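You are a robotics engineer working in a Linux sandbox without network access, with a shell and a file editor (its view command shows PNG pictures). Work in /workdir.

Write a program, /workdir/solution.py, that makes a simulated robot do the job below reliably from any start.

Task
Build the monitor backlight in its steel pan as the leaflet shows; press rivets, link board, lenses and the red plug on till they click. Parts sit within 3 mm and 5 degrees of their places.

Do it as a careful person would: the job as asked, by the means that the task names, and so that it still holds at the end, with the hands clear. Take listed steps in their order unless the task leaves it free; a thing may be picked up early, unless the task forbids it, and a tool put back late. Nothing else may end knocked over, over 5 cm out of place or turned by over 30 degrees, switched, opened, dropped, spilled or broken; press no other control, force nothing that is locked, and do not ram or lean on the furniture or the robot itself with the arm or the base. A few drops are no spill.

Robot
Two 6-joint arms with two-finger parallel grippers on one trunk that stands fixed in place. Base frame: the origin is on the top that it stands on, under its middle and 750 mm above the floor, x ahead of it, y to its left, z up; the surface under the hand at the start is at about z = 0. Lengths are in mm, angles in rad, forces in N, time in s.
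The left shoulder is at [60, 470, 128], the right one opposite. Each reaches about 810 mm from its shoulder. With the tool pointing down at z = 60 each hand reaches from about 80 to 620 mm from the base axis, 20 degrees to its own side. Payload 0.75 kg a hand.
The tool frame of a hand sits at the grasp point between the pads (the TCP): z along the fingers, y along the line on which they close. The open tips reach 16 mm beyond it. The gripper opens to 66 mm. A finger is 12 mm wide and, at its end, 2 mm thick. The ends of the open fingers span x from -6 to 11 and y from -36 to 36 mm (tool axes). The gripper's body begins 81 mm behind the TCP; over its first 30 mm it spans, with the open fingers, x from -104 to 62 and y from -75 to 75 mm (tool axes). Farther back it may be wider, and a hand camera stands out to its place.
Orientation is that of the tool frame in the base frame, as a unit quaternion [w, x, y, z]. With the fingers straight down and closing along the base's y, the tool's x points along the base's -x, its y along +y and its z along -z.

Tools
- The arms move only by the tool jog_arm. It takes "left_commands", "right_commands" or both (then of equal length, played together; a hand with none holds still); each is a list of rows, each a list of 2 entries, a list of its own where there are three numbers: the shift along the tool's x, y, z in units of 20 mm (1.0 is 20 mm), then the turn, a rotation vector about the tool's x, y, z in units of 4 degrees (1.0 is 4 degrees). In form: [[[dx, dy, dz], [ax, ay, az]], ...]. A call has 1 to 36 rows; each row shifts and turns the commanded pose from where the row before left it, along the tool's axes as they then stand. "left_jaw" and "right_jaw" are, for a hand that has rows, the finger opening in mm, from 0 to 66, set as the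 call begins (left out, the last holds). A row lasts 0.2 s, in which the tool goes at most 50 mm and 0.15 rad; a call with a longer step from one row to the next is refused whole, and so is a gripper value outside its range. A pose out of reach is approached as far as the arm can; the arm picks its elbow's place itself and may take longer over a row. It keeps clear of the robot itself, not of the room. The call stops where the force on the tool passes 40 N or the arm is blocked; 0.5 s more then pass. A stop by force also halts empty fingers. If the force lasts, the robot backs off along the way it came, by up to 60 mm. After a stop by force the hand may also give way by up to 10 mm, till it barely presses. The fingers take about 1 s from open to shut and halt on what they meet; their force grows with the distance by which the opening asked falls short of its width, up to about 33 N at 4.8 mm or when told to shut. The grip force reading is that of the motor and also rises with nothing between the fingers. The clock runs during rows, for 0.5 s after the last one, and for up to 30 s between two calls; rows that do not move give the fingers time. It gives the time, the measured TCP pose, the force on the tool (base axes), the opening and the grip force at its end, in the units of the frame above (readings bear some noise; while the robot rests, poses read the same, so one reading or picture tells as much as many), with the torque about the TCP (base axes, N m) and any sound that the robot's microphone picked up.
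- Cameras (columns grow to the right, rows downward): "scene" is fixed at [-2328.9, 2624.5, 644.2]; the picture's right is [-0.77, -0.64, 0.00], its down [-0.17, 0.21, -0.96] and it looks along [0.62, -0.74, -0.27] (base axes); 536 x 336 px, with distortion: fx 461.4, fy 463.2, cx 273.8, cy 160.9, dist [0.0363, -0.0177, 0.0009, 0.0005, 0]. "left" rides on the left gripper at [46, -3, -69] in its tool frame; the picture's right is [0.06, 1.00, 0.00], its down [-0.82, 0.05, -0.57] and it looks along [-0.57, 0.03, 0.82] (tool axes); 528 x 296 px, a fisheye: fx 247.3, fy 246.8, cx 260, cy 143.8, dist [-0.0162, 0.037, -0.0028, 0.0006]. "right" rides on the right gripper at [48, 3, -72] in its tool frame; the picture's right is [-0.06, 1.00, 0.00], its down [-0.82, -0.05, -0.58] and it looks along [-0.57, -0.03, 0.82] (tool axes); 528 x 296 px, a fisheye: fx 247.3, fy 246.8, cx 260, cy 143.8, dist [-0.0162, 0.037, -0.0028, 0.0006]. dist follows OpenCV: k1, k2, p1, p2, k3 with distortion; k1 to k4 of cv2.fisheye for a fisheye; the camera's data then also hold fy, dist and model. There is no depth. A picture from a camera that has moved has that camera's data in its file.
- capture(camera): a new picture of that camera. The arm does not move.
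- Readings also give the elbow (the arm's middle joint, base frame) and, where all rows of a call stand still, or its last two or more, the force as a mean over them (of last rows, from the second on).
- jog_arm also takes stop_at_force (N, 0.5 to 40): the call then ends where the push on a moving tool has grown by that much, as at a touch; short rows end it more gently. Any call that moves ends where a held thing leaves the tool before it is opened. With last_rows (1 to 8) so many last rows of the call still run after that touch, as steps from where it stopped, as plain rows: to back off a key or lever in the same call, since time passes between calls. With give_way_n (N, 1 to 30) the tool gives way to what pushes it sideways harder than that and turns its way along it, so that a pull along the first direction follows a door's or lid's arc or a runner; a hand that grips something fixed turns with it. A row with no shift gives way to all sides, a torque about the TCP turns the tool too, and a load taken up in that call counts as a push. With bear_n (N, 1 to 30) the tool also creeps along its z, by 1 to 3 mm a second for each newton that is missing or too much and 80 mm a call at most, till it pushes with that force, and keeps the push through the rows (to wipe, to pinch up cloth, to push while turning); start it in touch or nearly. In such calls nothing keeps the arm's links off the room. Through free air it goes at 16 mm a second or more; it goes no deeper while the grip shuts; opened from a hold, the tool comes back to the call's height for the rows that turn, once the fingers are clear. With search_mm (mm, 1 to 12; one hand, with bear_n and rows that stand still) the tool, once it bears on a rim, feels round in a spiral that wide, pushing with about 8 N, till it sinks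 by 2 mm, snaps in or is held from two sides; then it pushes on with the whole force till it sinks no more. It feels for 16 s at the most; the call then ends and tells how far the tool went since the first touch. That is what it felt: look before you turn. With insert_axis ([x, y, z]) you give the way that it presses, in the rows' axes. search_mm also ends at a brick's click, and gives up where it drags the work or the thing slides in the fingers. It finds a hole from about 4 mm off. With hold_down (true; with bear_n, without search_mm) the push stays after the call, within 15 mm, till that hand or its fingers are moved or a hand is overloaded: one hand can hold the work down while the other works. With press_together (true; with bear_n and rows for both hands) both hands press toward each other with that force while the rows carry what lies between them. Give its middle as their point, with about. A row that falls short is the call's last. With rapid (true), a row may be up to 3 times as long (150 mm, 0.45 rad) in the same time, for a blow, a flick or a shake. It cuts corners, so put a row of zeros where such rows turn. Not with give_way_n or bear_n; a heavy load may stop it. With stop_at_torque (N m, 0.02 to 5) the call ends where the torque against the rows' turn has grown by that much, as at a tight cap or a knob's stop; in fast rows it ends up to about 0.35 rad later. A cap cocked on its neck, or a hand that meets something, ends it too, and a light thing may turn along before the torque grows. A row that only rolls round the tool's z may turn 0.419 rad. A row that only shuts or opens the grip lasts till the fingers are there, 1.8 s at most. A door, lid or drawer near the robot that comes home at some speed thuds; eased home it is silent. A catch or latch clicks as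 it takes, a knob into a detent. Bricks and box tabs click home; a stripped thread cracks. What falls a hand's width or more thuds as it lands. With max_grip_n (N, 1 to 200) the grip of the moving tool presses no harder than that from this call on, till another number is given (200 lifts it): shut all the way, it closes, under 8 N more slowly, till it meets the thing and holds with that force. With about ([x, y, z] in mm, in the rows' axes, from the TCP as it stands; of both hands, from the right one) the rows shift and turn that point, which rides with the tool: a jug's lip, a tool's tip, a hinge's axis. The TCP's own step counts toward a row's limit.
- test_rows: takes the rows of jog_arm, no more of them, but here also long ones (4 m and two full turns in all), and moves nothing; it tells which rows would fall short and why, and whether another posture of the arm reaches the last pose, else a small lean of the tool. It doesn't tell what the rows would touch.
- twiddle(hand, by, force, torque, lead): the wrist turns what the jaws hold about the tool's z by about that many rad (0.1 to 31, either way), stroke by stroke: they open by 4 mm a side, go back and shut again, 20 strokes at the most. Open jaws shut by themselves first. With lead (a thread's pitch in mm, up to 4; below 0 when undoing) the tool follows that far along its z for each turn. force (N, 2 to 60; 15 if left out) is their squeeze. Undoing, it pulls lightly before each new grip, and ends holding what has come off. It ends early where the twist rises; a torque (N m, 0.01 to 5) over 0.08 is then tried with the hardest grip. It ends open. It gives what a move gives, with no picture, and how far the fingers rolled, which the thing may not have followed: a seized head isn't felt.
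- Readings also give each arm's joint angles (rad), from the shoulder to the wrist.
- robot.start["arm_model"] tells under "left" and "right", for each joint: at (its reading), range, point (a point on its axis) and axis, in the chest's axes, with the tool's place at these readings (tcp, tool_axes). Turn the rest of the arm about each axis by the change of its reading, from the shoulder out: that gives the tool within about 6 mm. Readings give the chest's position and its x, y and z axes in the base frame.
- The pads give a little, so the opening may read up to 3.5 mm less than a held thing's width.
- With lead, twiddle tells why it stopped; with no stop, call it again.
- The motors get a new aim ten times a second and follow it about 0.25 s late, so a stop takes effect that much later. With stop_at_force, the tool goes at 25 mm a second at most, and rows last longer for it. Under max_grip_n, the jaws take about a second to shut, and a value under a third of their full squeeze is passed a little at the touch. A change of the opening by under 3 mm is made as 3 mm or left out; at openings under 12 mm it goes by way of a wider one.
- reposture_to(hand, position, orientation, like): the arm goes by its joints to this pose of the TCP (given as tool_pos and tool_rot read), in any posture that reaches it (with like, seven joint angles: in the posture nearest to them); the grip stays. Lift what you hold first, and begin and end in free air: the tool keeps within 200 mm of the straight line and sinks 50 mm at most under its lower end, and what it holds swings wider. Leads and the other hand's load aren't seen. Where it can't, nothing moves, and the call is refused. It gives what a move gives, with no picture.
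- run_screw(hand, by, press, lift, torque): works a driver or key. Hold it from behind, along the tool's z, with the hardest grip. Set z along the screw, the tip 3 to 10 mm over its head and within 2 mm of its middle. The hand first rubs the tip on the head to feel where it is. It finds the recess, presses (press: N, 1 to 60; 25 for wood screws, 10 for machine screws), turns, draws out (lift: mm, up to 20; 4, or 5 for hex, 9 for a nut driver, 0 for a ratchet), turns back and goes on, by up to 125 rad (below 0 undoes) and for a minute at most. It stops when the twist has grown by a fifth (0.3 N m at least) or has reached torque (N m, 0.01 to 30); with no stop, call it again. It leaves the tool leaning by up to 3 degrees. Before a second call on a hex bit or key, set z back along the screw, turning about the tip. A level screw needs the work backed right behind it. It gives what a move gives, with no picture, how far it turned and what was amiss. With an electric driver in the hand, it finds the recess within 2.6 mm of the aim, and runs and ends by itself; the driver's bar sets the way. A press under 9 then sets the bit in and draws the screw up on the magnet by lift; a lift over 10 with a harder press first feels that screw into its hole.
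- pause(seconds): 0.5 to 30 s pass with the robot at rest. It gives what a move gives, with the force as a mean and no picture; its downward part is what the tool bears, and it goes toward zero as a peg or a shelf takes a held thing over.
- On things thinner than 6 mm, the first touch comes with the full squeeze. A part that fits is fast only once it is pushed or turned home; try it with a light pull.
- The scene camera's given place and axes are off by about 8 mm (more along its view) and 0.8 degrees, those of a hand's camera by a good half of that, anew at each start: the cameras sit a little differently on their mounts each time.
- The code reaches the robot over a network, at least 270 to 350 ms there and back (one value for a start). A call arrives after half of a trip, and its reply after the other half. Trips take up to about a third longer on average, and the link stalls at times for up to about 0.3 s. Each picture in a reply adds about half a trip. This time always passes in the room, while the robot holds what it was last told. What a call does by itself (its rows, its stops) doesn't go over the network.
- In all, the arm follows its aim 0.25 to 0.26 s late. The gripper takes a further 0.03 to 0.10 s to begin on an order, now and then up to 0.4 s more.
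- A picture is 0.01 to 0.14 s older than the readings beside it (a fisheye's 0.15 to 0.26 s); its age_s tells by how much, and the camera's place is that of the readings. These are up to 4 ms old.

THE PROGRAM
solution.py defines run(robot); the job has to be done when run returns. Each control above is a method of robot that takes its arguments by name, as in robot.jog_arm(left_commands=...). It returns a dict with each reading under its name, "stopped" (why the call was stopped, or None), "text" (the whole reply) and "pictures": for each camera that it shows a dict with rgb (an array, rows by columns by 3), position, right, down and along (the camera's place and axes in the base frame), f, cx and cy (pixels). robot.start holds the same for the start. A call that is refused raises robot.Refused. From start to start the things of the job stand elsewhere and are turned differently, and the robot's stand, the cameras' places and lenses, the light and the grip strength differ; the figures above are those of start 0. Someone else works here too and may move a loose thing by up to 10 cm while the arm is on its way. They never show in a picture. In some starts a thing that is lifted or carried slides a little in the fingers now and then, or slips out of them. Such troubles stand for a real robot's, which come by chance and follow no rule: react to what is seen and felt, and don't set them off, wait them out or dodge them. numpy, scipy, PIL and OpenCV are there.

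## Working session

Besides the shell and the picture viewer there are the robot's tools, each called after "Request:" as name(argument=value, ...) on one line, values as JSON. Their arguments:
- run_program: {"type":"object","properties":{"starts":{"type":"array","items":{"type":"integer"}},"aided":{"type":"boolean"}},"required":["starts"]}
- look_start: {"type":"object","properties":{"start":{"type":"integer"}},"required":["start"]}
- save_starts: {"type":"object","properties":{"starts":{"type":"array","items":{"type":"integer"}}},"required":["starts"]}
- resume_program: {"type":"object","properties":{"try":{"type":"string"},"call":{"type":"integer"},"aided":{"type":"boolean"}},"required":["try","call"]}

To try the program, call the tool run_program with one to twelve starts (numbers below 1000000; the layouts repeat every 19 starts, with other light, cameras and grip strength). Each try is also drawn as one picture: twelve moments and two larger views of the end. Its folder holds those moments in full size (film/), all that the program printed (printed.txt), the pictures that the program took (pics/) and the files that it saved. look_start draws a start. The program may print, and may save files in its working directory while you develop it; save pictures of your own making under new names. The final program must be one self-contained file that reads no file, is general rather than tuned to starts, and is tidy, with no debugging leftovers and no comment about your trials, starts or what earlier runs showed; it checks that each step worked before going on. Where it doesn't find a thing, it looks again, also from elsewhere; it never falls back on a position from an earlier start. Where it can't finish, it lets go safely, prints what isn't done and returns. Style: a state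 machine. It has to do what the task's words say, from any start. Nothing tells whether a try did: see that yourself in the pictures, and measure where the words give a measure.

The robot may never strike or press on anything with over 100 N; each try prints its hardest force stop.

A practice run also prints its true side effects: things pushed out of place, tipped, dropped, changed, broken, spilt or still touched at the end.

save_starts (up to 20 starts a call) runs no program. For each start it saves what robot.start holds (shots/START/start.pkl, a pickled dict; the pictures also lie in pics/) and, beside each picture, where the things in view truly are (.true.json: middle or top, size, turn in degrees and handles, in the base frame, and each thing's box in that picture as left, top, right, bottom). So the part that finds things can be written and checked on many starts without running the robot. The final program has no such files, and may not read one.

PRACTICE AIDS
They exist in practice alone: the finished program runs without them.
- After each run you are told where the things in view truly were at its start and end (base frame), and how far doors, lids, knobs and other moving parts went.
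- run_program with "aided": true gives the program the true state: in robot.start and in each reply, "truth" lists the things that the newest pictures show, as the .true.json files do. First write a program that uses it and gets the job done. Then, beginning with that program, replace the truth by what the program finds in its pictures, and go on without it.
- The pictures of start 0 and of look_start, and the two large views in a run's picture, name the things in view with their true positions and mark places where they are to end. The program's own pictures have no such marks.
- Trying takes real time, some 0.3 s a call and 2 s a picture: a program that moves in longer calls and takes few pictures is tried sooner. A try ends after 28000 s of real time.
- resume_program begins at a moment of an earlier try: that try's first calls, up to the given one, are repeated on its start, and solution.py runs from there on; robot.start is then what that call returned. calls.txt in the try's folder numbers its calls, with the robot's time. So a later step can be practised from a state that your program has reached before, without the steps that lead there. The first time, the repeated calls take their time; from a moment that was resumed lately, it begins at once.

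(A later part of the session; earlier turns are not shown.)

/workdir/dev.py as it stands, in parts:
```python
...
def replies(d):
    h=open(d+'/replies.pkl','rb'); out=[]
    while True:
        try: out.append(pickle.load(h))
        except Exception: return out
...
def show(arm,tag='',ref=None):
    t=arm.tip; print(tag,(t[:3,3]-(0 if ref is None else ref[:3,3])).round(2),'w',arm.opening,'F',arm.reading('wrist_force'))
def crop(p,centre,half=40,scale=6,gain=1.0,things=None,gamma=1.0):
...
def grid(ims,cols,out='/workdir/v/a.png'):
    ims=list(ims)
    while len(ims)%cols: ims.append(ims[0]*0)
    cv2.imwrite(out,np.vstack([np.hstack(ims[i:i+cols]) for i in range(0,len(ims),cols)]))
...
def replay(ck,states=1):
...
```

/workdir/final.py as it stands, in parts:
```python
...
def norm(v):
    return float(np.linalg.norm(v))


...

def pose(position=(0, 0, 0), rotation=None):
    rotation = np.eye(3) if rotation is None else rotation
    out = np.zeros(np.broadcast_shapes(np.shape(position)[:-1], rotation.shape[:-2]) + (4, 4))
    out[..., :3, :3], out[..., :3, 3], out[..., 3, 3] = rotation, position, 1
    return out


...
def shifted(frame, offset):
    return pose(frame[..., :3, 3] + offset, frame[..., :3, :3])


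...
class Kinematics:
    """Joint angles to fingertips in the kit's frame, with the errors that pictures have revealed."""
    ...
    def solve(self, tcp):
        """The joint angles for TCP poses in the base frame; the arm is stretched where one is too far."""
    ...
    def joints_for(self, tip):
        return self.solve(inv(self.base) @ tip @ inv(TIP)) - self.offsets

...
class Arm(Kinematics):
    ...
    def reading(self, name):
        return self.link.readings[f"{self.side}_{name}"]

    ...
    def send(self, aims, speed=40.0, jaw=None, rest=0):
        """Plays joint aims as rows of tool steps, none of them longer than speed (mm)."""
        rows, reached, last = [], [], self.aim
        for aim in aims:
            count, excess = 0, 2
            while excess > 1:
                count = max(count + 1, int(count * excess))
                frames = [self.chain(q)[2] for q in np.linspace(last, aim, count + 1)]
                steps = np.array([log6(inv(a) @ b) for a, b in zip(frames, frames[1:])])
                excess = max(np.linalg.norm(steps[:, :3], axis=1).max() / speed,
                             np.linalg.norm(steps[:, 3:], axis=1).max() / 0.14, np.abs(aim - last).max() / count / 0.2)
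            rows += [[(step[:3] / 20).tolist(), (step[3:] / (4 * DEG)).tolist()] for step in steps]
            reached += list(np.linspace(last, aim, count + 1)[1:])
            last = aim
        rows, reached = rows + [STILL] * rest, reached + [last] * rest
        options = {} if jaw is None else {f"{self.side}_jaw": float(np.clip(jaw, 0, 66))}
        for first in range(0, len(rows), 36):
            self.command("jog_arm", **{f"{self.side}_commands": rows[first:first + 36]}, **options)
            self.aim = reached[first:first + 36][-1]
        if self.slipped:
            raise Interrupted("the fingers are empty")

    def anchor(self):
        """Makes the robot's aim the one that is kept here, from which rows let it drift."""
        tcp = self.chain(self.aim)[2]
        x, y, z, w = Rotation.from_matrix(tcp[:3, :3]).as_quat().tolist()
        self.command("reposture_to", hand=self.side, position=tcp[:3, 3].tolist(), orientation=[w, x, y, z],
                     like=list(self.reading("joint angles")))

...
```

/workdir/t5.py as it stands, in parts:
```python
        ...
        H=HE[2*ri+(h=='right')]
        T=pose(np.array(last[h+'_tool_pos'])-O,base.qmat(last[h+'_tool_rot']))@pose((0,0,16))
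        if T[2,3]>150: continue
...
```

```bash
cd /workdir; cat > lg.sh <<'E'
# lg.sh run start fromword towords : condensed log
awk -v a="$3" -v b="$4" '$0~a{f=1} b!=""&&$0~b{f=0} f' runs/$1_start$2/log.txt | grep -v "^CHOOSE\|    pan \|    hand \|cord end\|    load ([^0]\|load (0, [13]\|load (0, 0, [-3]" | sed -e 's/  */ /g; s/\[ /[/g; s/ \]/]/g; s/ cpu [0-9.]*//; s/ t=[0-9.]*//; s/ False$//' | awk '/^[A-Z][A-Z]/{printf "\n%s",$0;next}{printf " |%s",$0}' | cut -c1-${W:-420}; echo
E
bash lg.sh 029 71 "^INSPECT rivet" "^INSPECT link" | head -42
```

```text
INSPECT rivet n=129 | seen rivet [32.47 -140.88 12.57] 0.61 0.6 [0.97 0.26 -0.01] | belief [32.5 -140.9 12.6] tilt 90 truth [0.5 -0.1 0.4] 91
GRASP rivet n=135 | plan right False 8.08 [40, 40] 17.6 [0.87 -165.5 12.78] | pre 0.73 77 [0.42 -0.75 -0.08] | at [-1. 0.32 0.25] | grip 10.7 11.6
LAY rivet n=144 | laid [-0.57 1. -0.37]
INSPECT rivet n=155 | seen rivet [0.77 -164.99 13.13] 0.66 0.82 [-0.86 0.52 -0.02] | belief [0.8 -165. 13.1] tilt 91 truth [0.2 -0. -0.1] 91
GRASP rivet n=159 | plan right True 1.64 [41, -50] 24.6 [33.97 -87.68 17.95] | pre 0.93 67 [0.33 -0.08 -0.09] | at [0.21 -0.54 -0.51] | grip 10.3 11.6
ALIGN rivet n=168 | watch 4.39 53.83 0.0 210 [0. -0.87 -0.5] -0.38 | load (0, 0, 0) 0.72 113 [-0.5 -0.78 -1.03] [1.24 -3.83 -1.08] [0.07 0.06 0.14] | bearer 0.87 637 [-0.28 0.25 0.09] off [0.04 0.69 0.09] | belief [33.4 -86.7 30.7] tilt 4 truth [-0.4 -0.3 -1.7] 0
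FIT rivet n=177 | tap [0. 0.] [1.87 -1.58 8.55] | push 16 [1.75 -1.57 8.76] | tap [0. 0.] [0.25 -0.65 8.39] | push 16 [0.04 -0.65 8.69] | tap [0. 0.2] [-0.81 2.19 8.22] | push 16 [-0.12 0.56 2.82] | [call 190] {'heard': 'snap'} | push 23 [-0.09 0.03 2.15] True
CHECK rivet n=193 | belief [33.8 -87.4 19.1] tilt 0 truth [0.2 -0.6 -0.1] 0
INSPECT rivet n=193 | seen rivet [-48.51 -223.35 12.55] 0.72 0.63 [0.99 0.14 -0.03] | belief [-48.5 -223.3 12.5] tilt 92 truth [0.5 0.3 0.5] 91
GRASP rivet n=197 | plan right True 1.78 [42, -50] 20.6 [-35.13 -87.55 18.03] | pre 0.81 69 [-0.19 -0.05 -0.] | at [0.28 0.06 -0.06] | grip 10.5 11.6
ALIGN rivet n=206 | watch inf -35.73 1.3 150 [-0.51 -0.7 -0.5] 0.28 | load (0, 0, 0) 0.56 80 [0.2 -0.15 0.11] [-0.09 -5.5 0.39] [0.15 0.07 0.36] | bearer 0.83 242 [0.04 0. 0.11] off [-0.84 0.37 0.11] | belief [-33.6 -89. 30.3] tilt 6 truth [-1.4 1. -1.3] 1
FIT rivet n=211 | tap [0. 0.] [-0.21 -0.13 5.84] | push 16 [-0.21 -0.33 5.94] | tap [0.4 0.2] [0.76 0.66 5.55] | push 16 [0.75 0.39 5.75] | tap [0.4 -0.2] [1.32 -0.09 5.55] | push 16 [1.33 -0.45 5.75] | tap [0. 0.2] [-0.49 -0.14 5.84] | push 16 [-0.49 -0.46 5.93] | tap [0.4 -0.4] [0.81 0.14 5.75] | push 16 [0.73 -0.08 5.85]
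ALIGN rivet n=231 | watch inf -44.66 0.3 150 [-0.51 -0.7 -0.5] 0.32 | load (0, 0, 0) 0.74 76 [-1.04 0.12 -0.19] [-0.03 1.22 0.09] [0.14 0.07 0.34] | bearer 0.85 195 [-0.1 -0.04 0.03] off [-0.94 0.32 0.14] | belief [-34.8 -90.1 32.3] tilt 1 truth [-1.2 1.1 -0.3] 5
FIT rivet n=236 | tap [0. 0.] [0.34 0.19 6.92] | push 16 [0.27 -0.05 7.02] | tap [-0.4 -0.2] [-1.42 -0.67 3.89] | push 16 [-1.43 -0.98 4.08] | push 23 [-1.53 -0.9 3.78] | push 13 [-1.57 -0.49 3.47] | push 32 [-2.22 -0.29 -0.26]
CHECK rivet n=250 | after 0.25 65 [0.75 0.15 0.37] | belief [-35.2 -87.5 19.2] tilt 0 truth [-3.8 -0.5 3.8] 0
INSPECT rivet n=251 | seen rivet [-39.03 -87.13 22.37] 0.5 0.77 [0.08 -0.1 0.99] | belief [-39. -87.1 22.4] tilt 7 truth [0. -0.9 0.6] 0
GRASP rivet n=255 | plan right True 0.28 [-7, 0] 24.6 [-35.23 -87.53 18.17] | pre 0.85 61 [0.33 -0.11 0.15] | at [-0.29 -0.4 0.5] | grip 10.3 11.6
ALIGN rivet n=264 | watch inf -59.45 0.0 150 [-0.51 -0.7 -0.5] 0.08 | load (0, 0, 0) 0.67 67 [-0.56 -0.03 -0.85] [0.05 -0.63 0.15] [0.16 0.06 0.31] | bearer 0.44 95 [-0.11 -0.82 -0.] off [-1.05 -0.5 0.14] | belief [-35.2 -86.9 32.] tilt 1 truth [-0.8 -1.1 1.] 6
FIT rivet n=269 | tap [0. 0.] [0.78 0.23 5.35] | push 16 [0.88 0.23 5.45] | tap [-0.2 0.] [-0.28 0.53 5.16] | push 16 [-0.16 0.32 5.25] | push 23 [-0.18 0.33 5.36] | tap [0. -0.4] [-0.73 -1.3 5.08] | push 16 [-0.61 -1.35 5.3] | push 23 [-0.51 -1.56 5.3] | push 13 [-0.6 -1.35 5.16] | push 32 [-0.89 -2.04 2.86]
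CHECK rivet n=288 | after 0.72 60 [-0.67 -2.44 2.04] | belief [-35.3 -88.8 19.2] tilt 0 truth [-1.7 -4.2 6.8] 0
INSPECT rivet n=289 | seen rivet [-36.87 -92.82 25.46] 0.41 0.81 [0. -0.01 1.] | belief [-36.9 -92.8 25.5] tilt 1 truth [-0.1 -0.2 0.5] 0
GRASP rivet n=293 | plan right True 0.2 [-1, 0] 24.6 [-35.34 -88.81 18.17] | pre 0.79 61 [-0.02 0.17 -0.17] | at [0.58 0.65 2.27] | at [-0.18 0.45 3.06] | at [-0.32 0.68 3.19] | grip 25.1 11.6
INSPECT rivet n=309 | seen rivet [-36.85 -92.35 25.19] 0.33 0.82 [-0. -0.09 1.] | belief [-36.9 -92.3 25.2] tilt 5 truth [-0.1 -0.7 0.8] 0
GRASP rivet n=313 | plan right True 0.22 [-5, 0] 24.6 [-35.34 -88.81 18.17] | pre 0.9 62 [-0.13 -0.06 0.09] | at [0.14 0.41 3.45] | at [0.16 0.31 4.09] | at [-0.21 -0.54 3.41] | grip 25.1 11.6
INSPECT rivet n=329 | seen rivet [-36.72 -92.31 25.24] 0.3 0.77 [-0.01 -0.1 1.] | belief [-36.7 -92.3 25.2] tilt 6 truth [-0.3 -0.7 0.8] 0
GRASP rivet n=333 | plan left True 0.39 [-14, -20] 24.6 [-35.34 -88.81 18.17] | pre 0.56 68 [-0.18 -0.94 -0.12] | at [0.29 0.23 1.44] | grip 10.3 11.6
ALIGN rivet n=344 | watch inf -55.35 1.3 150 [0.87 0. -0.5] 0.66 | load (0, 0, 0) 0.7 73 [-2.45 -0.06 -1.33] [-0.11 -9.05 0.03] [0.15 0.05 0.25] | bearer 0.3 179 [-0.15 -0.18 0.] off [-1.2 -0.67 0.14] | belief [-32.9 -93. 36.5] tilt 9 truth [-1.1 2. 1.5] 6
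ALIGN rivet n=349 | watch inf -63.48 1.3 150 [0.87 0.01 -0.5] 0.66 | load (0, 0, 0) 0.72 79 [0.13 0.13 -0.24] [0.18 -0.01 -0.26] [0.14 0.06 0.24] | bearer 0.24 160 [-0.33 0.15 -0.] off [-1.53 -0.52 0.14] | belief [-35. -87.8 32.4] tilt 0 truth [-1. 0.8 1.6] 3
ALIGN rivet n=354 | watch inf -62.91 1.3 150 [0.87 0.01 -0.5] 0.65 | load (0, 0, 0) 0.73 78 [-0.18 -0.25 -0.12] [-0.02 0.77 0.19] [0.14 0.06 0.24] | bearer 0.28 159 [-0.29 -0.39 0.] off [-1.82 -0.91 0.15] | belief [-35.9 -89.2 32.] tilt 1 truth [-1.1 1.2 2.] 3
ALIGN rivet n=359 | belief [-35.9 -89.2 32.] tilt 1 truth [-1.1 1.2 2.] 3
LAY rivet n=359 | laid [0.72 -1.71 0.93]
INSPECT rivet n=369 | seen rivet [-36.27 -96.66 25.55] 0.79 0.91 [-0. 0.01 1.] | seen rivet [-37.24 -90.54 19.55] 0.0 -0.39 [-0.05 -0.17 0.98] | belief [-36.3 -96.7 25.6] tilt 1 truth [-0.7 0.7 0.4] 0
GRASP rivet n=373 | plan left True 0.27 [-11, -10] 24.6 [-36. -89.59 18.06] | pre 0.78 65 [-0.04 -0.26 0.04] | at [-0.75 -0.28 1.06] | grip 10.5 11.6
ALIGN rivet n=382 | watch inf -63.55 1.3 150 [0.87 0. -0.5] 0.62 | load (0, 0, 0) 0.68 68 [0.24 0.13 0.06] [-0.08 -1.46 -0.05] [0.13 0.04 0.24] | bearer 0.25 158 [-0.74 0.63 -0.01] off [-2.56 -0.28 0.14] | belief [-34.8 -90.6 34.] tilt 2 truth [-0.2 0.6 1.] 2
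ALIGN rivet n=387 | watch inf -64.48 1.3 150 [0.87 0.01 -0.5] 0.61 | load (0, 0, 0) 0.69 71 [-0.18 -0.06 -0.38] [0.25 -1.81 -0.2] [0.13 0.04 0.25] | bearer 0.34 148 [-0.12 -0.13 -0.] off [-2.68 -0.41 0.14] | belief [-37.7 -88.4 31.3] tilt 1 truth [-0.3 0.4 0.7] 3
FIT rivet n=392 | tap [0. 0.] [0.2 0.08 5.88] | push 16 [0.23 0.06 5.77] | tap [-0.4 -0.2] [-0.09 -0.45 6.11] | push 16 [-0.11 -0.48 6.] | tap [-0.4 0.4] [0.12 0.58 5.81] | push 16 [0.07 0.52 5.78] | tap [-0.8 0.2] [-1.23 -0.51 5.9] | push 16 [-1.21 -0.55 5.78] | tap [-0.6 0.4] [-0.21 -0.08 6.] | push 16 [-0.24 -0.11 5.9]
ALIGN rivet n=412 | watch inf -64.12 1.3 150 [0.87 0.01 -0.5] 0.62 | load (0, 0, 0) 0.76 71 [0.41 -0.1 -0.25] [-0.04 -0.51 0.] [0.13 0.04 0.24] | bearer 0.3 153 [-0.06 -0.15 -0.] off [-2.74 -0.55 0.14] | belief [-36.2 -89.3 32.1] tilt 1 truth [-0.8 0.3 0.9] 4
FIT rivet n=417 | tap [0. 0.] [0.29 -0.33 6.21] | push 16 [0.3 -0.47 6.09] | tap [-0.2 0.2] [-0.56 0.07 6.2] | push 16 [-0.61 0.05 6.1] | tap [0.2 0.6] [0.96 0.79 6.22] | push 16 [0.88 0.7 6.08] | tap [0. 0.4] [0.59 0.08 6.11] | push 16 [0.47 0.04 6.] | tap [-0.2 0.6] [-0.82 1.03 6.12] | push 16 [-0.82 1.12 6.02]
ALIGN rivet n=437 | belief [-36.2 -89.3 32.1] tilt 1 truth [-1.8 1.3 -6.1] 4
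LAY rivet n=437 | laid [-0.05 -0.34 1.89]
INSPECT rivet n=447 | seen rivet [-37.11 -96.37 25.53] 0.65 0.48 [-0.01 0.04 1.] | belief [-37.1 -96.4 25.5] tilt 2 truth [0.1 0.4 0.5] 0
```

```bash
cd /workdir; bash lg.sh 029 72 "^INSPECT rivet" "^INSPECT link" | head -34
```

```text
INSPECT rivet n=103 | seen rivet [-71.3 -276. 13.16] 0.69 0.65 [-0.07 -1. -0.01] | belief [-71.3 -276. 13.2] tilt 91 truth [0.3 -0. -0.2] 91
GRASP rivet n=109 | plan right True 1.8 [41, -50] 24.6 [33.66 -87.84 17.97] | pre 0.7 81 [0.34 -0.02 -0.07] | at [-1.6 0.9 -0.18] | at [0.59 -0.34 -0.26] | grip 10.5 11.6
ALIGN rivet n=121 | watch inf -25.11 0.3 150 [-0.43 -0.75 -0.5] 0.2 | load (0, 0, 0) 0.72 98 [0.81 -0.39 0.89] [0.2 -0.36 -0.82] [0.1 0.05 0.22] | bearer 0.84 263 [-0.12 0.02 0.15] off [-0.58 0.23 0.15] | belief [35.9 -89.5 32.2] tilt 1 truth [-0.9 0.5 -0.2] 0
FIT rivet n=126 | tap [0. 0.] [0.89 -0.14 2.82] | push 16 [0.57 -0.87 0.32] | [call 131] {'heard': 'snap'} | push 23 [0.93 -0.74 -0.58] True
CHECK rivet n=134 | belief [33.7 -87.8 19.1] tilt 0 truth [-0.7 -0.2 -0.1] 0
INSPECT rivet n=134 | seen rivet [140.69 -117.63 13.04] 0.67 0.71 [0.37 -0.93 0.01] | belief [140.7 -117.6 13.] tilt 90 truth [0.3 -0.4 -0.] 91
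GRASP rivet n=138 | plan left False 7.32 [-40, -40] 24.6 [-60.87 -164.5 12.78] | pre 0.74 94 [0.12 0.01 0.07] | at [-0.9 -1.03 0.93] | grip 10.5 11.6
LAY rivet n=149 | laid [0.37 0.81 -0.94]
INSPECT rivet n=159 | seen rivet [-59.09 -164.76 13.05] 0.63 0.81 [0.86 -0.52 -0.01] | belief [-59.1 -164.8 13.] tilt 91 truth [0.1 -0.2 -0.] 91
GRASP rivet n=165 | plan right True 1.65 [41, -50] 24.6 [-35.65 -87.41 18.05] | pre 0.65 78 [0.04 0.04 -0.05] | at [0.38 0.64 0.13] | grip 10.3 11.6
ALIGN rivet n=174 | watch inf -30.01 0.3 150 [-0.5 -0.71 -0.5] 0.25 | load (0, 0, 0) 0.68 97 [0.27 0. -0.88] [0.26 -1.58 -1.11] [0.12 0.05 0.26] | bearer 0.92 223 [0.01 -0.17 0.08] off [-1.95 0.38 0.08] | belief [-33.8 -86.9 32.9] tilt 2 truth [-2.2 0.9 0.1] 1
FIT rivet n=179 | tap [0. 0.] [1.95 -2.89 6.53] | push 16 [2.05 -2.75 6.43] | tap [0. 0.] [-0.65 -0.43 3.47] | push 16 [-0.66 -0.48 3.25] | push 23 [-0.89 -0.4 2.28] | push 13 [-0.93 -0.34 2.23] | push 32 [-0.93 -0.48 -0.8]
CHECK rivet n=193 | after 0.16 79 [0.19 0.43 0.06] | belief [-35.9 -87.6 19.2] tilt 0 truth [-2.1 -0.4 3.8] 0
INSPECT rivet n=194 | seen rivet [-37.95 -87.59 22.69] 0.0 0.92 [0.03 0.01 1.] | belief [-38. -87.6 22.7] tilt 2 truth [-0. -0.4 0.3] 0
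PRESS rivet n=198 | poke [-0.02 0.48 4.03] | poke 23 [0.18 0.07 3.83] | poke 32 [0.2 -0.04 3.75]
CHECK rivet n=210 | after 0.23 65 [0.1 -0.09 0.01] | belief [-35.9 -87.6 19.2] tilt 0 truth [-4.1 -3.4 3.8] 37
INSPECT rivet n=211 | seen rivet [-39.3 -93.08 25.89] 0.75 0.44 [0.12 0.23 -0.97] | belief [-39.3 -93.1 25.9] tilt 165 truth [-0.7 2.1 -2.9] 37
GRASP rivet n=215 | plan left False 7.1 [35, -40] 24.6 [-60.87 -164.5 12.78] | pre 0.57 89 [-0.88 -0.53 0.05] | at [0.51 0.06 0.57] | grip 10.3 11.6
LAY rivet n=226 | laid [0.13 0.1 -0.38]
INSPECT rivet n=236 | seen rivet [-59.52 -163.61 13.15] 0.74 0.59 [0.88 -0.48 0.02] | belief [-59.5 -163.6 13.1] tilt 89 truth [5.5 -3.4 -0.1] 91
GRASP rivet n=242 | plan right True 1.61 [39, -50] 24.6 [-35.88 -87.55 18.16] | pre 0.75 79 [0.31 0.2 -0.03] | at [-0.05 -0.27 0.22] | grip 10.5 11.6
ALIGN rivet n=251 | watch inf -22.42 0.0 150 [-0.5 -0.7 -0.5] 0.17 | load (0, 0, 0) 0.65 94 [-0.15 -0.17 0.84] [0.08 -4.59 -0.18] [0.12 0.05 0.28] | bearer 0.4 255 [0.5 -0.4 0.03] off [-1.45 -0.01 0.11] | belief [-33.5 -88.4 32.] tilt 5 truth [-2.5 1.4 6.] 179
FIT rivet n=256 | tap [0. 0.] [0.05 -0.15 1.63] | push 16 [-0.8 -0.36 -1.17] | push 23 [-1.14 -0.33 -1.74] | push 13 [-1.17 -0.18 -1.78] | push 32 [-1.11 -0.23 -2.17]
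CHECK rivet n=266 | after 0.85 66 [-0.74 1.33 0.27] | belief [-36.3 -86.5 19.5] tilt 0 truth [-0.7 0.5 6.5] 180
PRESS rivet n=267 | poke [2.24 0.04 7.67] | poke 23 [2.53 -3.75 7.12] | poke 32 [2.75 -3.82 7.14]
CHECK rivet n=279 | after 0.27 64 [0.42 -0.62 -0.27] | belief [-35.5 -87.8 19.2] tilt 0 truth [-0.5 1.8 6.8] 180
INSPECT rivet n=280 | seen rivet [-36.1 -85.73 19.69] 0.63 0.8 [0.04 -0.02 1.] | belief [-36.1 -85.7 19.7] tilt 3 truth [0.1 -0.3 6.3] 180
PRESS rivet n=284 | poke [-0.15 0.84 6.05] | poke 23 [-1.92 -1.34 -0.04] | poke 32 [-1.82 -1.45 -0.14]
CHECK rivet n=296 | belief [-35.5 -87.8 19.2] tilt 0 truth [-1.5 0.8 6.8] 180
INSPECT rivet n=296 | seen rivet [-36.69 -86.5 19.5] 0.39 0.87 [-0. -0.03 1.] | belief [-36.7 -86.5 19.5] tilt 2 truth [-0.3 -0.5 6.5] 180
GRASP rivet n=300 | plan right True 0.21 [-2, 0] 24.6 [-35.54 -87.8 18.23] | pre 0.86 70 [0.07 -0.04 0.13] | at [0.36 1.68 4.34] | at [-0.47 1.01 4.89] | at [0.75 -0.04 4.52] | grip 24.8 11.6
INSPECT rivet n=316 | seen rivet [-36.58 -86.51 19.58] 0.56 0.82 [0.01 -0.03 1.] | belief [-36.6 -86.5 19.6] tilt 2 truth [-0.4 -0.5 6.4] 180
GRASP rivet n=320 | plan left True 0.26 [-8, -10] 24.6 [-35.54 -87.8 18.23] | pre 0.77 61 [-0.08 -0.33 -0.16] | at [0.69 0.19 -0.19] | grip 10.5 11.6
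```

```bash
cd /workdir; bash lg.sh 029 73 "^INSPECT rivet" "^INSPECT link" | head -22
```

```text
INSPECT rivet n=105 | seen rivet [-7.49 -395.21 5.95] 0.96 0.91 [0.72 -0.69 -0.] | belief [-7.5 -395.2 6.] tilt 90 truth [0.5 0.2 0.] 91
GRASP rivet n=111 | plan right True 1.57 [40, -50] 24.6 [32.98 -87.87 17.97] | pre 0.73 70 [-0.07 0.42 0.01] | at [-0.53 0.88 -0.66] | grip 10.4 11.6
ALIGN rivet n=120 | watch 4.79 57.37 0.0 210 [0.87 -0. -0.5] -0.57 | load (0, 0, 0) 0.45 124 [0.9 0.21 -1.89] [-0.06 1.31 0.01] [0.12 0.07 0.19] | bearer 0.87 718 [-0.31 0.33 0.07] off [-1.2 0.76 0.07] | belief [29.1 -85.9 30.9] tilt 1 truth [2.9 -2.1 -0.9] 1
FIT rivet n=130 | tap [0. 0.] [0.6 0.32 7.53] | push 16 [0.54 0.33 7.51] | tap [-0.2 -0.2] [-0.03 -0.57 7.69] | push 16 [-0.02 -0.55 7.59] | tap [-0.4 0.2] [0.14 0.13 7.56] | push 16 [0.23 0.11 7.46] | tap [-0.6 0.2] [-0.61 0.61 7.58] | push 16 [-0.57 0.63 7.47] | tap [-0.8 -0.4] [-0.47 -0.37 7.46] | push 16 [-0.47 -0.37 7.36]
ALIGN rivet n=150 | watch 4.75 52.87 0.0 210 [0.22 -0.84 -0.5] -0.5 | load (0, 0, 0) 0.7 111 [1.1 -0.32 -1.66] [-0.02 -1.14 0.42] [0.09 0.07 0.18] | bearer 0.86 683 [-0.65 -0.33 0.12] off [-1.84 0.44 0.19] | belief [33.1 -88.2 31.3] tilt 2 truth [0.9 -0.8 -1.3] 1
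FIT rivet n=159 | tap [0. 0.] [-0.15 0.47 7.79] | push 16 [-0.18 0.5 7.71] | tap [0.2 -0.2] [0.67 0.07 7.45] | push 16 [0.63 0.15 7.42] | tap [-0.2 -0.4] [0.22 -0.25 7.8] | push 16 [0.27 -0.17 7.67] | tap [-0.6 -0.4] [-0.06 -0.06 7.49] | push 16 [0. -0.03 7.37] | tap [-0.8 -0.4] [-1.19 -1.47 7.85] | push 16 [-1.13 -1.15 7.73]
ALIGN rivet n=179 | watch 4.87 57.61 0.0 210 [0.71 -0.41 -0.57] -0.63 | load (0, 0, 0) 0.68 114 [1.26 0.54 -0.79] [0.22 0.11 -0.17] [0.1 0.06 0.17] | bearer 0.93 834 [-1.37 0.1 0.03] off [-3.21 0.54 0.22] | belief [30.9 -88.4 30.4] tilt 0 truth [0.1 0.4 -0.4] 3
FIT rivet n=188 | tap [0. 0.] [0.34 0.48 4.35] | push 16 [0.33 0.58 4.25] | push 23 [0.92 0.38 3.09] | push 13 [1.57 0.24 2.69] | push 32 [2.54 -0.69 1.09]
CHECK rivet n=198 | after 0.25 51 [0.57 1.01 -0.63] | belief [30.7 -87.5 19.3] tilt 0 truth [3.3 -0.5 3.7] 34
INSPECT rivet n=199 | seen rivet [34.46 -88.14 23.43] 0.77 0.5 [0.14 -0.03 0.99] | belief [34.5 -88.1 23.4] tilt 8 truth [-0.5 0.1 -0.4] 34
GRASP rivet n=203 | plan right True 0.27 [8, 0] 24.6 [30.66 -87.45 18.3] | pre 0.9 61 [0.21 -0.05 0.04] | at [-0.81 -0.39 -1.79] | at [0.22 0.27 -0.1] | grip 10.4 11.6
ALIGN rivet n=215 | watch inf -61.52 0.0 150 [-0.44 -0.75 -0.5] 0.05 | load (0, 0, 0) 0.67 67 [-0.86 -0.19 0.2] [-0.03 1.16 0.08] [0.16 0.05 0.27] | bearer 0.53 96 [0.02 -0.99 -0.] off [-3.19 -0.45 0.22] | belief [31.8 -87.4 30.3] tilt 1 truth [-0.8 -1.6 0.7] 23
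FIT rivet n=220 | tap [0. 0.] [0.57 0.88 5.97] | push 16 [0.57 0.88 5.87] | tap [0. 0.] [0.81 -0.12 5.98] | push 16 [0.82 -0.18 5.87] | tap [-0.2 0.] [0.1 -0.06 6.06] | push 16 [0.13 -0.04 5.96] | tap [-0.6 0.] [-0.87 -0.53 5.88] | push 16 [-0.97 -0.53 5.78] | tap [-0.4 0.4] [0.17 -0.22 5.77] | push 16 [0.17 -0.22 5.67]
ALIGN rivet n=240 | watch inf -62.04 0.0 150 [-0.44 -0.75 -0.5] 0.02 | load (0, 0, 0) 0.64 70 [0.12 0.41 0.25] [0.02 2.91 0.05] [0.17 0.05 0.28] | bearer 0.25 92 [-0.13 1.23 0.01] off [-3.32 0.78 0.22] | belief [29.9 -88.1 33.2] tilt 3 truth [-0.9 -1.9 0.8] 25
ALIGN rivet n=245 | watch inf -61.04 0.0 150 [-0.44 -0.75 -0.5] -0.03 | load (0, 0, 0) 0.59 68 [-0.16 -0.11 0.17] [-0.02 -0.39 0.08] [0.17 0.05 0.28] | bearer 0.16 96 [-0.17 0.03 -0.] off [-3.49 0.81 0.22] | belief [29.9 -87.1 32.7] tilt 1 truth [-0.9 -1.9 1.3] 23
ALIGN rivet n=250 | belief [29.9 -87.1 32.7] tilt 1 truth [-0.9 -1.9 1.3] 23
LAY rivet n=250 | laid [0.42 -0.01 -0.75]
INSPECT rivet n=260 | seen rivet [53.14 -89.2 18.42] 0.94 0.88 [0.03 0.02 -1.] | seen rivet [28.02 -87.06 19.2] 0.0 -0.77 [0.11 -0.01 0.99] | belief [53.1 -89.2 18.4] tilt 178 truth [-0.1 0.2 -0.4] 180
INSPECT rivet n=264 | seen rivet [53.11 -89.09 18.51] 0.95 0.88 [0.01 0.02 -1.] | seen rivet [30.82 -87.17 18.46] 0.0 -0.7 [0.09 0.14 0.99] | belief [53.1 -89.1 18.5] tilt 179 truth [-0.1 0.1 -0.5] 180
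GRASP rivet n=268 | plan right False 11.85 [10, 10] 24.6 [0. -165. 16.] | pre 0.73 94 [-0.13 -0.05 0.11] | at [0.52 1.45 0.42] | grip 10.6 11.6
LAY rivet n=277 | laid [-0.51 0.45 0.01]
```

```bash
cd /workdir; cat > t32.py <<'E'
from dev import *
import contextlib
ims=[]
for ck in sys.argv[1:]:
    s,n=ck.split(':'); f=f'runs/029_start{s}/ck{n}_ALIGN.pkl'
    with contextlib.redirect_stdout(io.StringIO()): job=replay(f)
    for p in job.seen:
        k=norm(p.frame[:3,3]-job.part.middle)/105
        ims.append(crop(p,job.part.middle-(0,0,5),40/k,4*k,gamma=.6)[:318,:318])
        ims.append(crop(p,job.part.middle-(0,0,5),40/k,4*k,gamma=.6,things=[job.part.thing,job.seat.on.part.thing])[:318,:318])
grid(ims,4)
E
python3 t32.py 71:168 73:120 71:206 72:174
```

```text
(no output)
```

View /workdir/v/a.png

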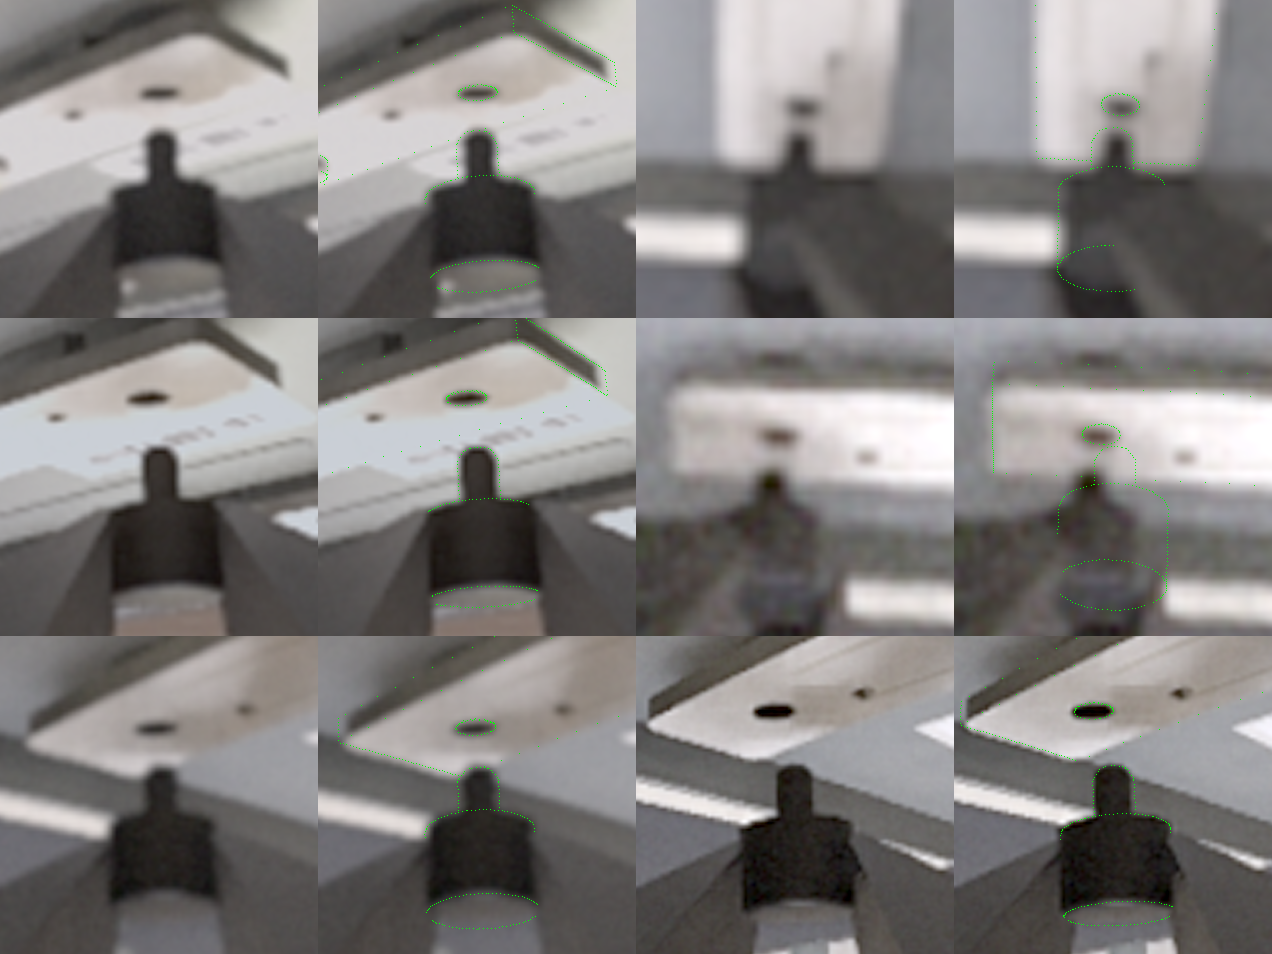

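```bash
cd /workdir; cat > t33.py <<'E'
from dev import *
import contextlib
_learn=Arm.learn; _lower=Arm.lower
def lower(a,tip,clear=0.0,touching=False,jaw=None):
    end,near,top=a.joints_for(shifted(tip,np.outer((0,clear,clear+6),EZ))); d0=a.drag.copy()
    _lower(a,tip,clear,touching,jaw)
    print('  lower',clear,'q',end.round(2),'end-near',((end-near)*1000).round(1),'near-top',((near-top)*1000).round(1),'\n      aim-end',((a.aim-end)*1000).round(1),'q-end',((a.joints-end)*1000).round(1),'tip',(a.tip[:3,3]-tip[:3,3]).round(1),'F',a.reading('wrist_force'),'\n      drag',(d0[:6]*1000).round(1),d0[6].round(1),(d0[7:]*1000).round(1))
Arm.lower=lower
replay(sys.argv[1],int(sys.argv[2]) if len(sys.argv)>2 else 1)
E
python3 t33.py runs/029_start72/ck300_GRASP.pkl; python3 t33.py runs/029_start71/ck313_GRASP.pkl
```

```text
    plan right True 0.21 [-2, 0] 24.6 [-35.54 -87.8   18.23]
  lower 0.0 q [ 1.04  0.52  1.39  0.08  1.23 -0.17] end-near [0. 0. 0. 0. 0. 0.] near-top [ -0.    6.9   9.4   0.1 -16.3  -0.2] 
      aim-end [  6.2 -14.9   1.2   1.9  -3.5   6.1] q-end [ 1.4  3.4  3.7 -0.7  1.8 -1. ] tip [-1.4 -1.3 -2.7] F [-0.1, -1.8, 0.1] 
      drag [5.2 2.6 4.7 1.6 3.8 5.4] 5.6 [ 1.1 -8.7  4.1  0.2  0.4  0.8]
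    pre 0.86 70 [ 0.07 -0.04  0.13]
  lower 13 q [ 1.04  0.55  1.42  0.07  1.17 -0.15] end-near [ -0.1  16.9  17.3   0.1 -34.2  -0.3] near-top [ -0.    7.4   8.7   0.  -16.   -0.2] 
      aim-end [  5.3 -15.2  -2.9   2.2  -1.9   6.2] q-end [ 2.  -8.1 -2.2 -2.5 -0.4  7.5] tip [0.4 1.7 4.5] F [1.3, 0.5, 2.4] 
      drag [5.2 2.5 4.6 1.6 4.  5.4] 5.7 [ 0.1 -7.4 -0.6  0.5  2.2  0.8]
    at [0.36 1.68 4.34]
  lower 13 q [ 1.04  0.55  1.42  0.07  1.17 -0.15] end-near [ -0.1  16.9  17.3   0.1 -34.2  -0.3] near-top [ -0.    7.4   8.7   0.  -16.   -0.2] 
      aim-end [  4.8 -17.8   2.1   2.2  -3.9   5.7] q-end [  1.3 -10.   -0.9   1.3   3.2   1. ] tip [-0.5  1.   5.1] F [1.4, 0.4, 2.3] 
      drag [5.1 2.4 4.7 1.6 4.  5.4] 5.7 [-0.4 -9.6  4.2  0.5  0.   0.3]
    at [-0.47  1.01  4.89]
  lower 13 q [ 1.04  0.55  1.42  0.07  1.17 -0.15] end-near [ -0.1  16.9  17.3   0.1 -34.2  -0.3] near-top [ -0.    7.4   8.7   0.  -16.   -0.2] 
      aim-end [  4.1 -18.5   3.5   2.2  -4.5   5.1] q-end [ -1.2 -12.9   5.6  -0.4  -3.9   1.6] tip [ 0.8 -0.   4.7] F [1.9, 0.4, 1.8] 
      drag [5.1 2.4 4.7 1.6 3.9 5.4] 5.7 [ -1.  -10.3   5.6   0.5  -0.5  -0.3]
    at [ 0.75 -0.04  4.52]
    grip 24.8 11.6
-> State.INSPECT
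    plan right True 0.22 [-5, 0] 24.6 [-35.34 -88.81  18.17]
  lower 0.0 q [ 1.05  0.49  1.43  0.01  1.19 -0.52] end-near [0. 0. 0. 0. 0. 0.] near-top [ -0.    6.9   9.6   0.3 -16.5  -0.8] 
      aim-end [  4.4 -10.3  -1.6   2.2  -0.3   5.9] q-end [-0.6  3.   3.6  1.6 -2.8 -1. ] tip [-0.4 -0.6 -2.5] F [3.1, 2.9, 0.3] 
      drag [4.5 4.2 5.7 1.2 3.3 6.6] 5.9 [-0.3 -5.5  0.1  0.8  5.2 -1.2]
    pre 0.9 62 [-0.13 -0.06  0.09]
  lower 13 q [ 1.05  0.52  1.47  0.01  1.13 -0.51] end-near [ -0.   17.   17.7   0.8 -34.7  -1.8] near-top [ -0.    7.4   8.9   0.3 -16.2  -0.8] 
      aim-end [  4.7 -11.8  -4.7   1.2   3.   -6.7] q-end [ 0.8 -8.   0.9 -1.7  0.3  2.6] tip [0.1 0.4 3.7] F [0.2, 1.8, 1.7] 
      drag [4.5 4.  5.6 1.1 3.3 6.6] 5.9 [ 0.1 -5.1 -3.2 -0.3  7.1 -0.1]
    at [0.14 0.41 3.45]
  lower 13 q [ 1.05  0.52  1.47  0.01  1.13 -0.51] end-near [ -0.   17.   17.7   0.8 -34.7  -1.8] near-top [ -0.    7.4   8.9   0.3 -16.2  -0.8] 
      aim-end [  4.6 -12.5  -3.4   1.2   2.5  -6.8] q-end [ 1.6 -4.5 -7.8 -4.2 12.4  4.4] tip [0.2 0.3 4.3] F [1.5, 0.5, 2.7] 
      drag [4.5 4.  5.7 1.1 3.3 6.6] 5.9 [ 0.  -5.5 -1.8 -0.3  6.2 -0.2]
    at [0.16 0.31 4.09]
  lower 13 q [ 1.05  0.52  1.47  0.01  1.13 -0.51] end-near [ -0.   17.   17.7   0.8 -34.7  -1.8] near-top [ -0.    7.4   8.9   0.3 -16.2  -0.8] 
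      aim-end [  4.6 -12.9  -2.6   1.2   2.2  -6.8] q-end [-0.3 -7.3 -0.4  0.1  6.7 -4.9] tip [-0.2 -0.5  3.6] F [0.6, 1.4, 1.8] 
      drag [4.5 4.  5.7 1.1 3.3 6.6] 5.9 [ 0.  -5.9 -1.1 -0.3  5.9 -0.3]
    at [-0.21 -0.54  3.41]
    grip 25.1 11.6
-> State.INSPECT
```

```bash
cd /workdir; cat > t34.py <<'E'
from dev import *
import re
D=[]
for d in sorted(glob.glob('runs/02[89]_start*')):
    if not os.path.exists(d+'/replies.pkl'): continue
    R=replies(d); st=[(int(m.group(2)),m.group(1)) for m in re.finditer(r'^([A-Z_]+) .*n=(\d+)',open(d+'/log.txt').read(),re.M)]
    K={s:Kinematics(s) for s in ('left','right')}
    def tcp(p,q): w,x,y,z=q; return pose(p,Rotation.from_quat([x,y,z,w]).as_matrix())
    for i,(n,name,k,r) in enumerate(R[:-1]):
        n2,name2,k2,r2=R[i+1]
        if name=='reposture_to' and name2=='jog_arm' and k['hand']+'_commands' in k2 and not r2['stopped']:
            s=k['hand']; rows=k2[s+'_commands']
            if max(norm(a) for a,b in rows)*20>4.1: continue
            A=tcp(k['position'],k['orientation']); a0=K[s].solve(A)
            for a,b in rows: A=A@pose(np.array(a)*20,rot(np.array(b)*4*DEG))
            q=lambda r:K[s].solve(tcp(r[s+'_tool_pos'],r[s+'_tool_rot']))
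            state=[b for a,b in st if a<n][-1]
            D.append(dict(run=d[-2:],n=n,side=s,state=state,rows=len(rows),a0=a0,a1=K[s].solve(A),qb=q(R[i-1][3]) if s+'_tool_pos' in R[i-1][3] else q(r),q0=q(r),q1=q(r2),t=r2['clock']-r['clock']))
pickle.dump(D,open('/tmp/low.pkl','wb')); print(len(D))
for e in [e for e in D if e['run']=='72' and e['side']=='right' and e['state'] in('GRASP','ALIGN')][:22]:
    j=[1,2,4]; print(e['n'],e['state'][0],e['rows'],'q',e['q1'][j].round(2),'daim',((e['a1']-e['a0'])[j]*1e3).round(),'dq',((e['q1']-e['q0'])[j]*1e3).round(),'lagb',((e['a0']-e['qb'])[j]*1e3).round(),'lag0',((e['a0']-e['q0'])[j]*1e3).round(),'lag1',((e['a1']-e['q1'])[j]*1e3).round())
E
python3 t34.py
```

```text
1192
112 G 2 q [-0.11  2.58  0.69] daim [ 22.   7. -11.] dq [ 22.   8. -10.] lagb [-2.  3. -1.] lag0 [-2.  4. -0.] lag1 [-2.  3. -1.]
116 G 6 q [-0.02  2.61  0.66] daim [ 77.  18. -25.] dq [ 79.  18. -15.] lagb [-1.  3.  6.] lag0 [-2.  2.  3.] lag1 [-4.  2. -7.]
119 G 9 q [-0.02  2.61  0.65] daim [ 95.  33. -31.] dq [ 84.  22. -26.] lagb [-16. -13.   4.] lag0 [-15. -11.   2.] lag1 [-3.  1. -2.]
124 A 3 q [0.78 1.2  1.47] daim [10. 19. -9.] dq [ 6.  9. -3.] lagb [-12. -11.  -2.] lag0 [-12. -12.   5.] lag1 [-8. -1. -1.]
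168 G 3 q [0.47 1.71 1.35] daim [ 20.   4. -12.] dq [15.  2. -9.] lagb [-13.   0.  -1.] lag0 [-13.  -0.  -0.] lag1 [-8.  1. -3.]
172 G 7 q [0.52 1.72 1.3 ] daim [ 38.  13. -37.] dq [ 35.   8. -38.] lagb [-8. -1. -4.] lag0 [-11.  -1.  -3.] lag1 [-8.  4. -3.]
177 A 4 q [0.82 1.14 1.67] daim [12. 14. -8.] dq [12.  3. -5.] lagb [-10.  -8.  -1.] lag0 [-10.  -9.   3.] lag1 [-10.   2.   0.]
245 G 3 q [0.47 1.69 1.35] daim [ 14.   3. -13.] dq [ 13.   4. -17.] lagb [-6. -0. -2.] lag0 [-6. -1. -0.] lag1 [-5. -2.  3.]
249 G 7 q [0.51 1.71 1.3 ] daim [ 37.  13. -39.] dq [ 35.  16. -41.] lagb [-8.  5. -6.] lag0 [-8.  3. -3.] lag1 [-6. -0. -1.]
254 A 4 q [0.77 1.24 1.59] daim [ 10.  15. -11.] dq [11.  1. -9.] lagb [ -8. -16.   2.] lag0 [ -9. -15.   2.] lag1 [-9. -0. -0.]
303 G 4 q [0.53 1.39 1.23] daim [ 14.   9. -16.] dq [-1.  9. -9.] lagb [-34.   2.  -1.] lag0 [-33.  -2.   2.] lag1 [-18.  -2.  -5.]
307 G 7 q [0.54 1.42 1.17] daim [ 25.  26. -50.] dq [ 17.  27. -56.] lagb [-14.   1.  -8.] lag0 [-14.   0.  -7.] lag1 [-7. -1. -1.]
310 G 8 q [0.54 1.42 1.17] daim [ 29.  36. -58.] dq [  5.  18. -53.] lagb [-31. -19.   2.] lag0 [-32. -14.  -2.] lag1 [-8.  3. -7.]
313 G 8 q [0.54 1.42 1.17] daim [ 29.  36. -58.] dq [  3.  20. -55.] lagb [-33. -19.   4.] lag0 [-32. -18.   3.] lag1 [-6. -2. -1.]
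390 G 4 q [0.64 1.17 1.48] daim [ 10.  18. -16.] dq [ 10.  11. -24.] lagb [ -7. -11.  -5.] lag0 [ -8. -11.  -5.] lag1 [-7. -5.  4.]
394 G 7 q [0.67 1.2  1.43] daim [ 21.  29. -49.] dq [ 18.  29. -50.] lagb [-10.   1.  -3.] lag0 [-10.  -0.  -2.] lag1 [-7. -1. -2.]
397 G 8 q [0.68 1.2  1.44] daim [ 26.  38. -57.] dq [  5.  13. -48.] lagb [-36. -21.   5.] lag0 [-35. -17.   1.] lag1 [-13.   8.  -7.]
402 A 4 q [0.69 1.14 1.51] daim [  7.  18. -16.] dq [  5.   7. -15.] lagb [-12. -13.  -4.] lag0 [-13. -12.   1.] lag1 [-10.   0.  -0.]
475 G 4 q [0.49 1.44 1.23] daim [  8.  18. -17.] dq [  4.  14. -24.] lagb [ -7. -13.  -2.] lag0 [ -7. -13.  -0.] lag1 [-3. -9.  6.]
479 G 8 q [0.53 1.46 1.17] daim [ 25.  35. -54.] dq [ 21.  25. -61.] lagb [ -8. -18.  -3.] lag0 [ -8. -18.  -1.] lag1 [-4. -7.  5.]
529 G 3 q [0.46 1.72 1.33] daim [ 15.   8. -17.] dq [ 13.   9. -16.] lagb [-9.  3. -2.] lag0 [-9. -0.  0.] lag1 [-7. -1. -1.]
533 G 7 q [0.5  1.74 1.28] daim [ 38.  13. -37.] dq [ 34.  16. -44.] lagb [-6.  2. -3.] lag0 [-7.  2. -4.] lag1 [-4. -2.  3.]
```

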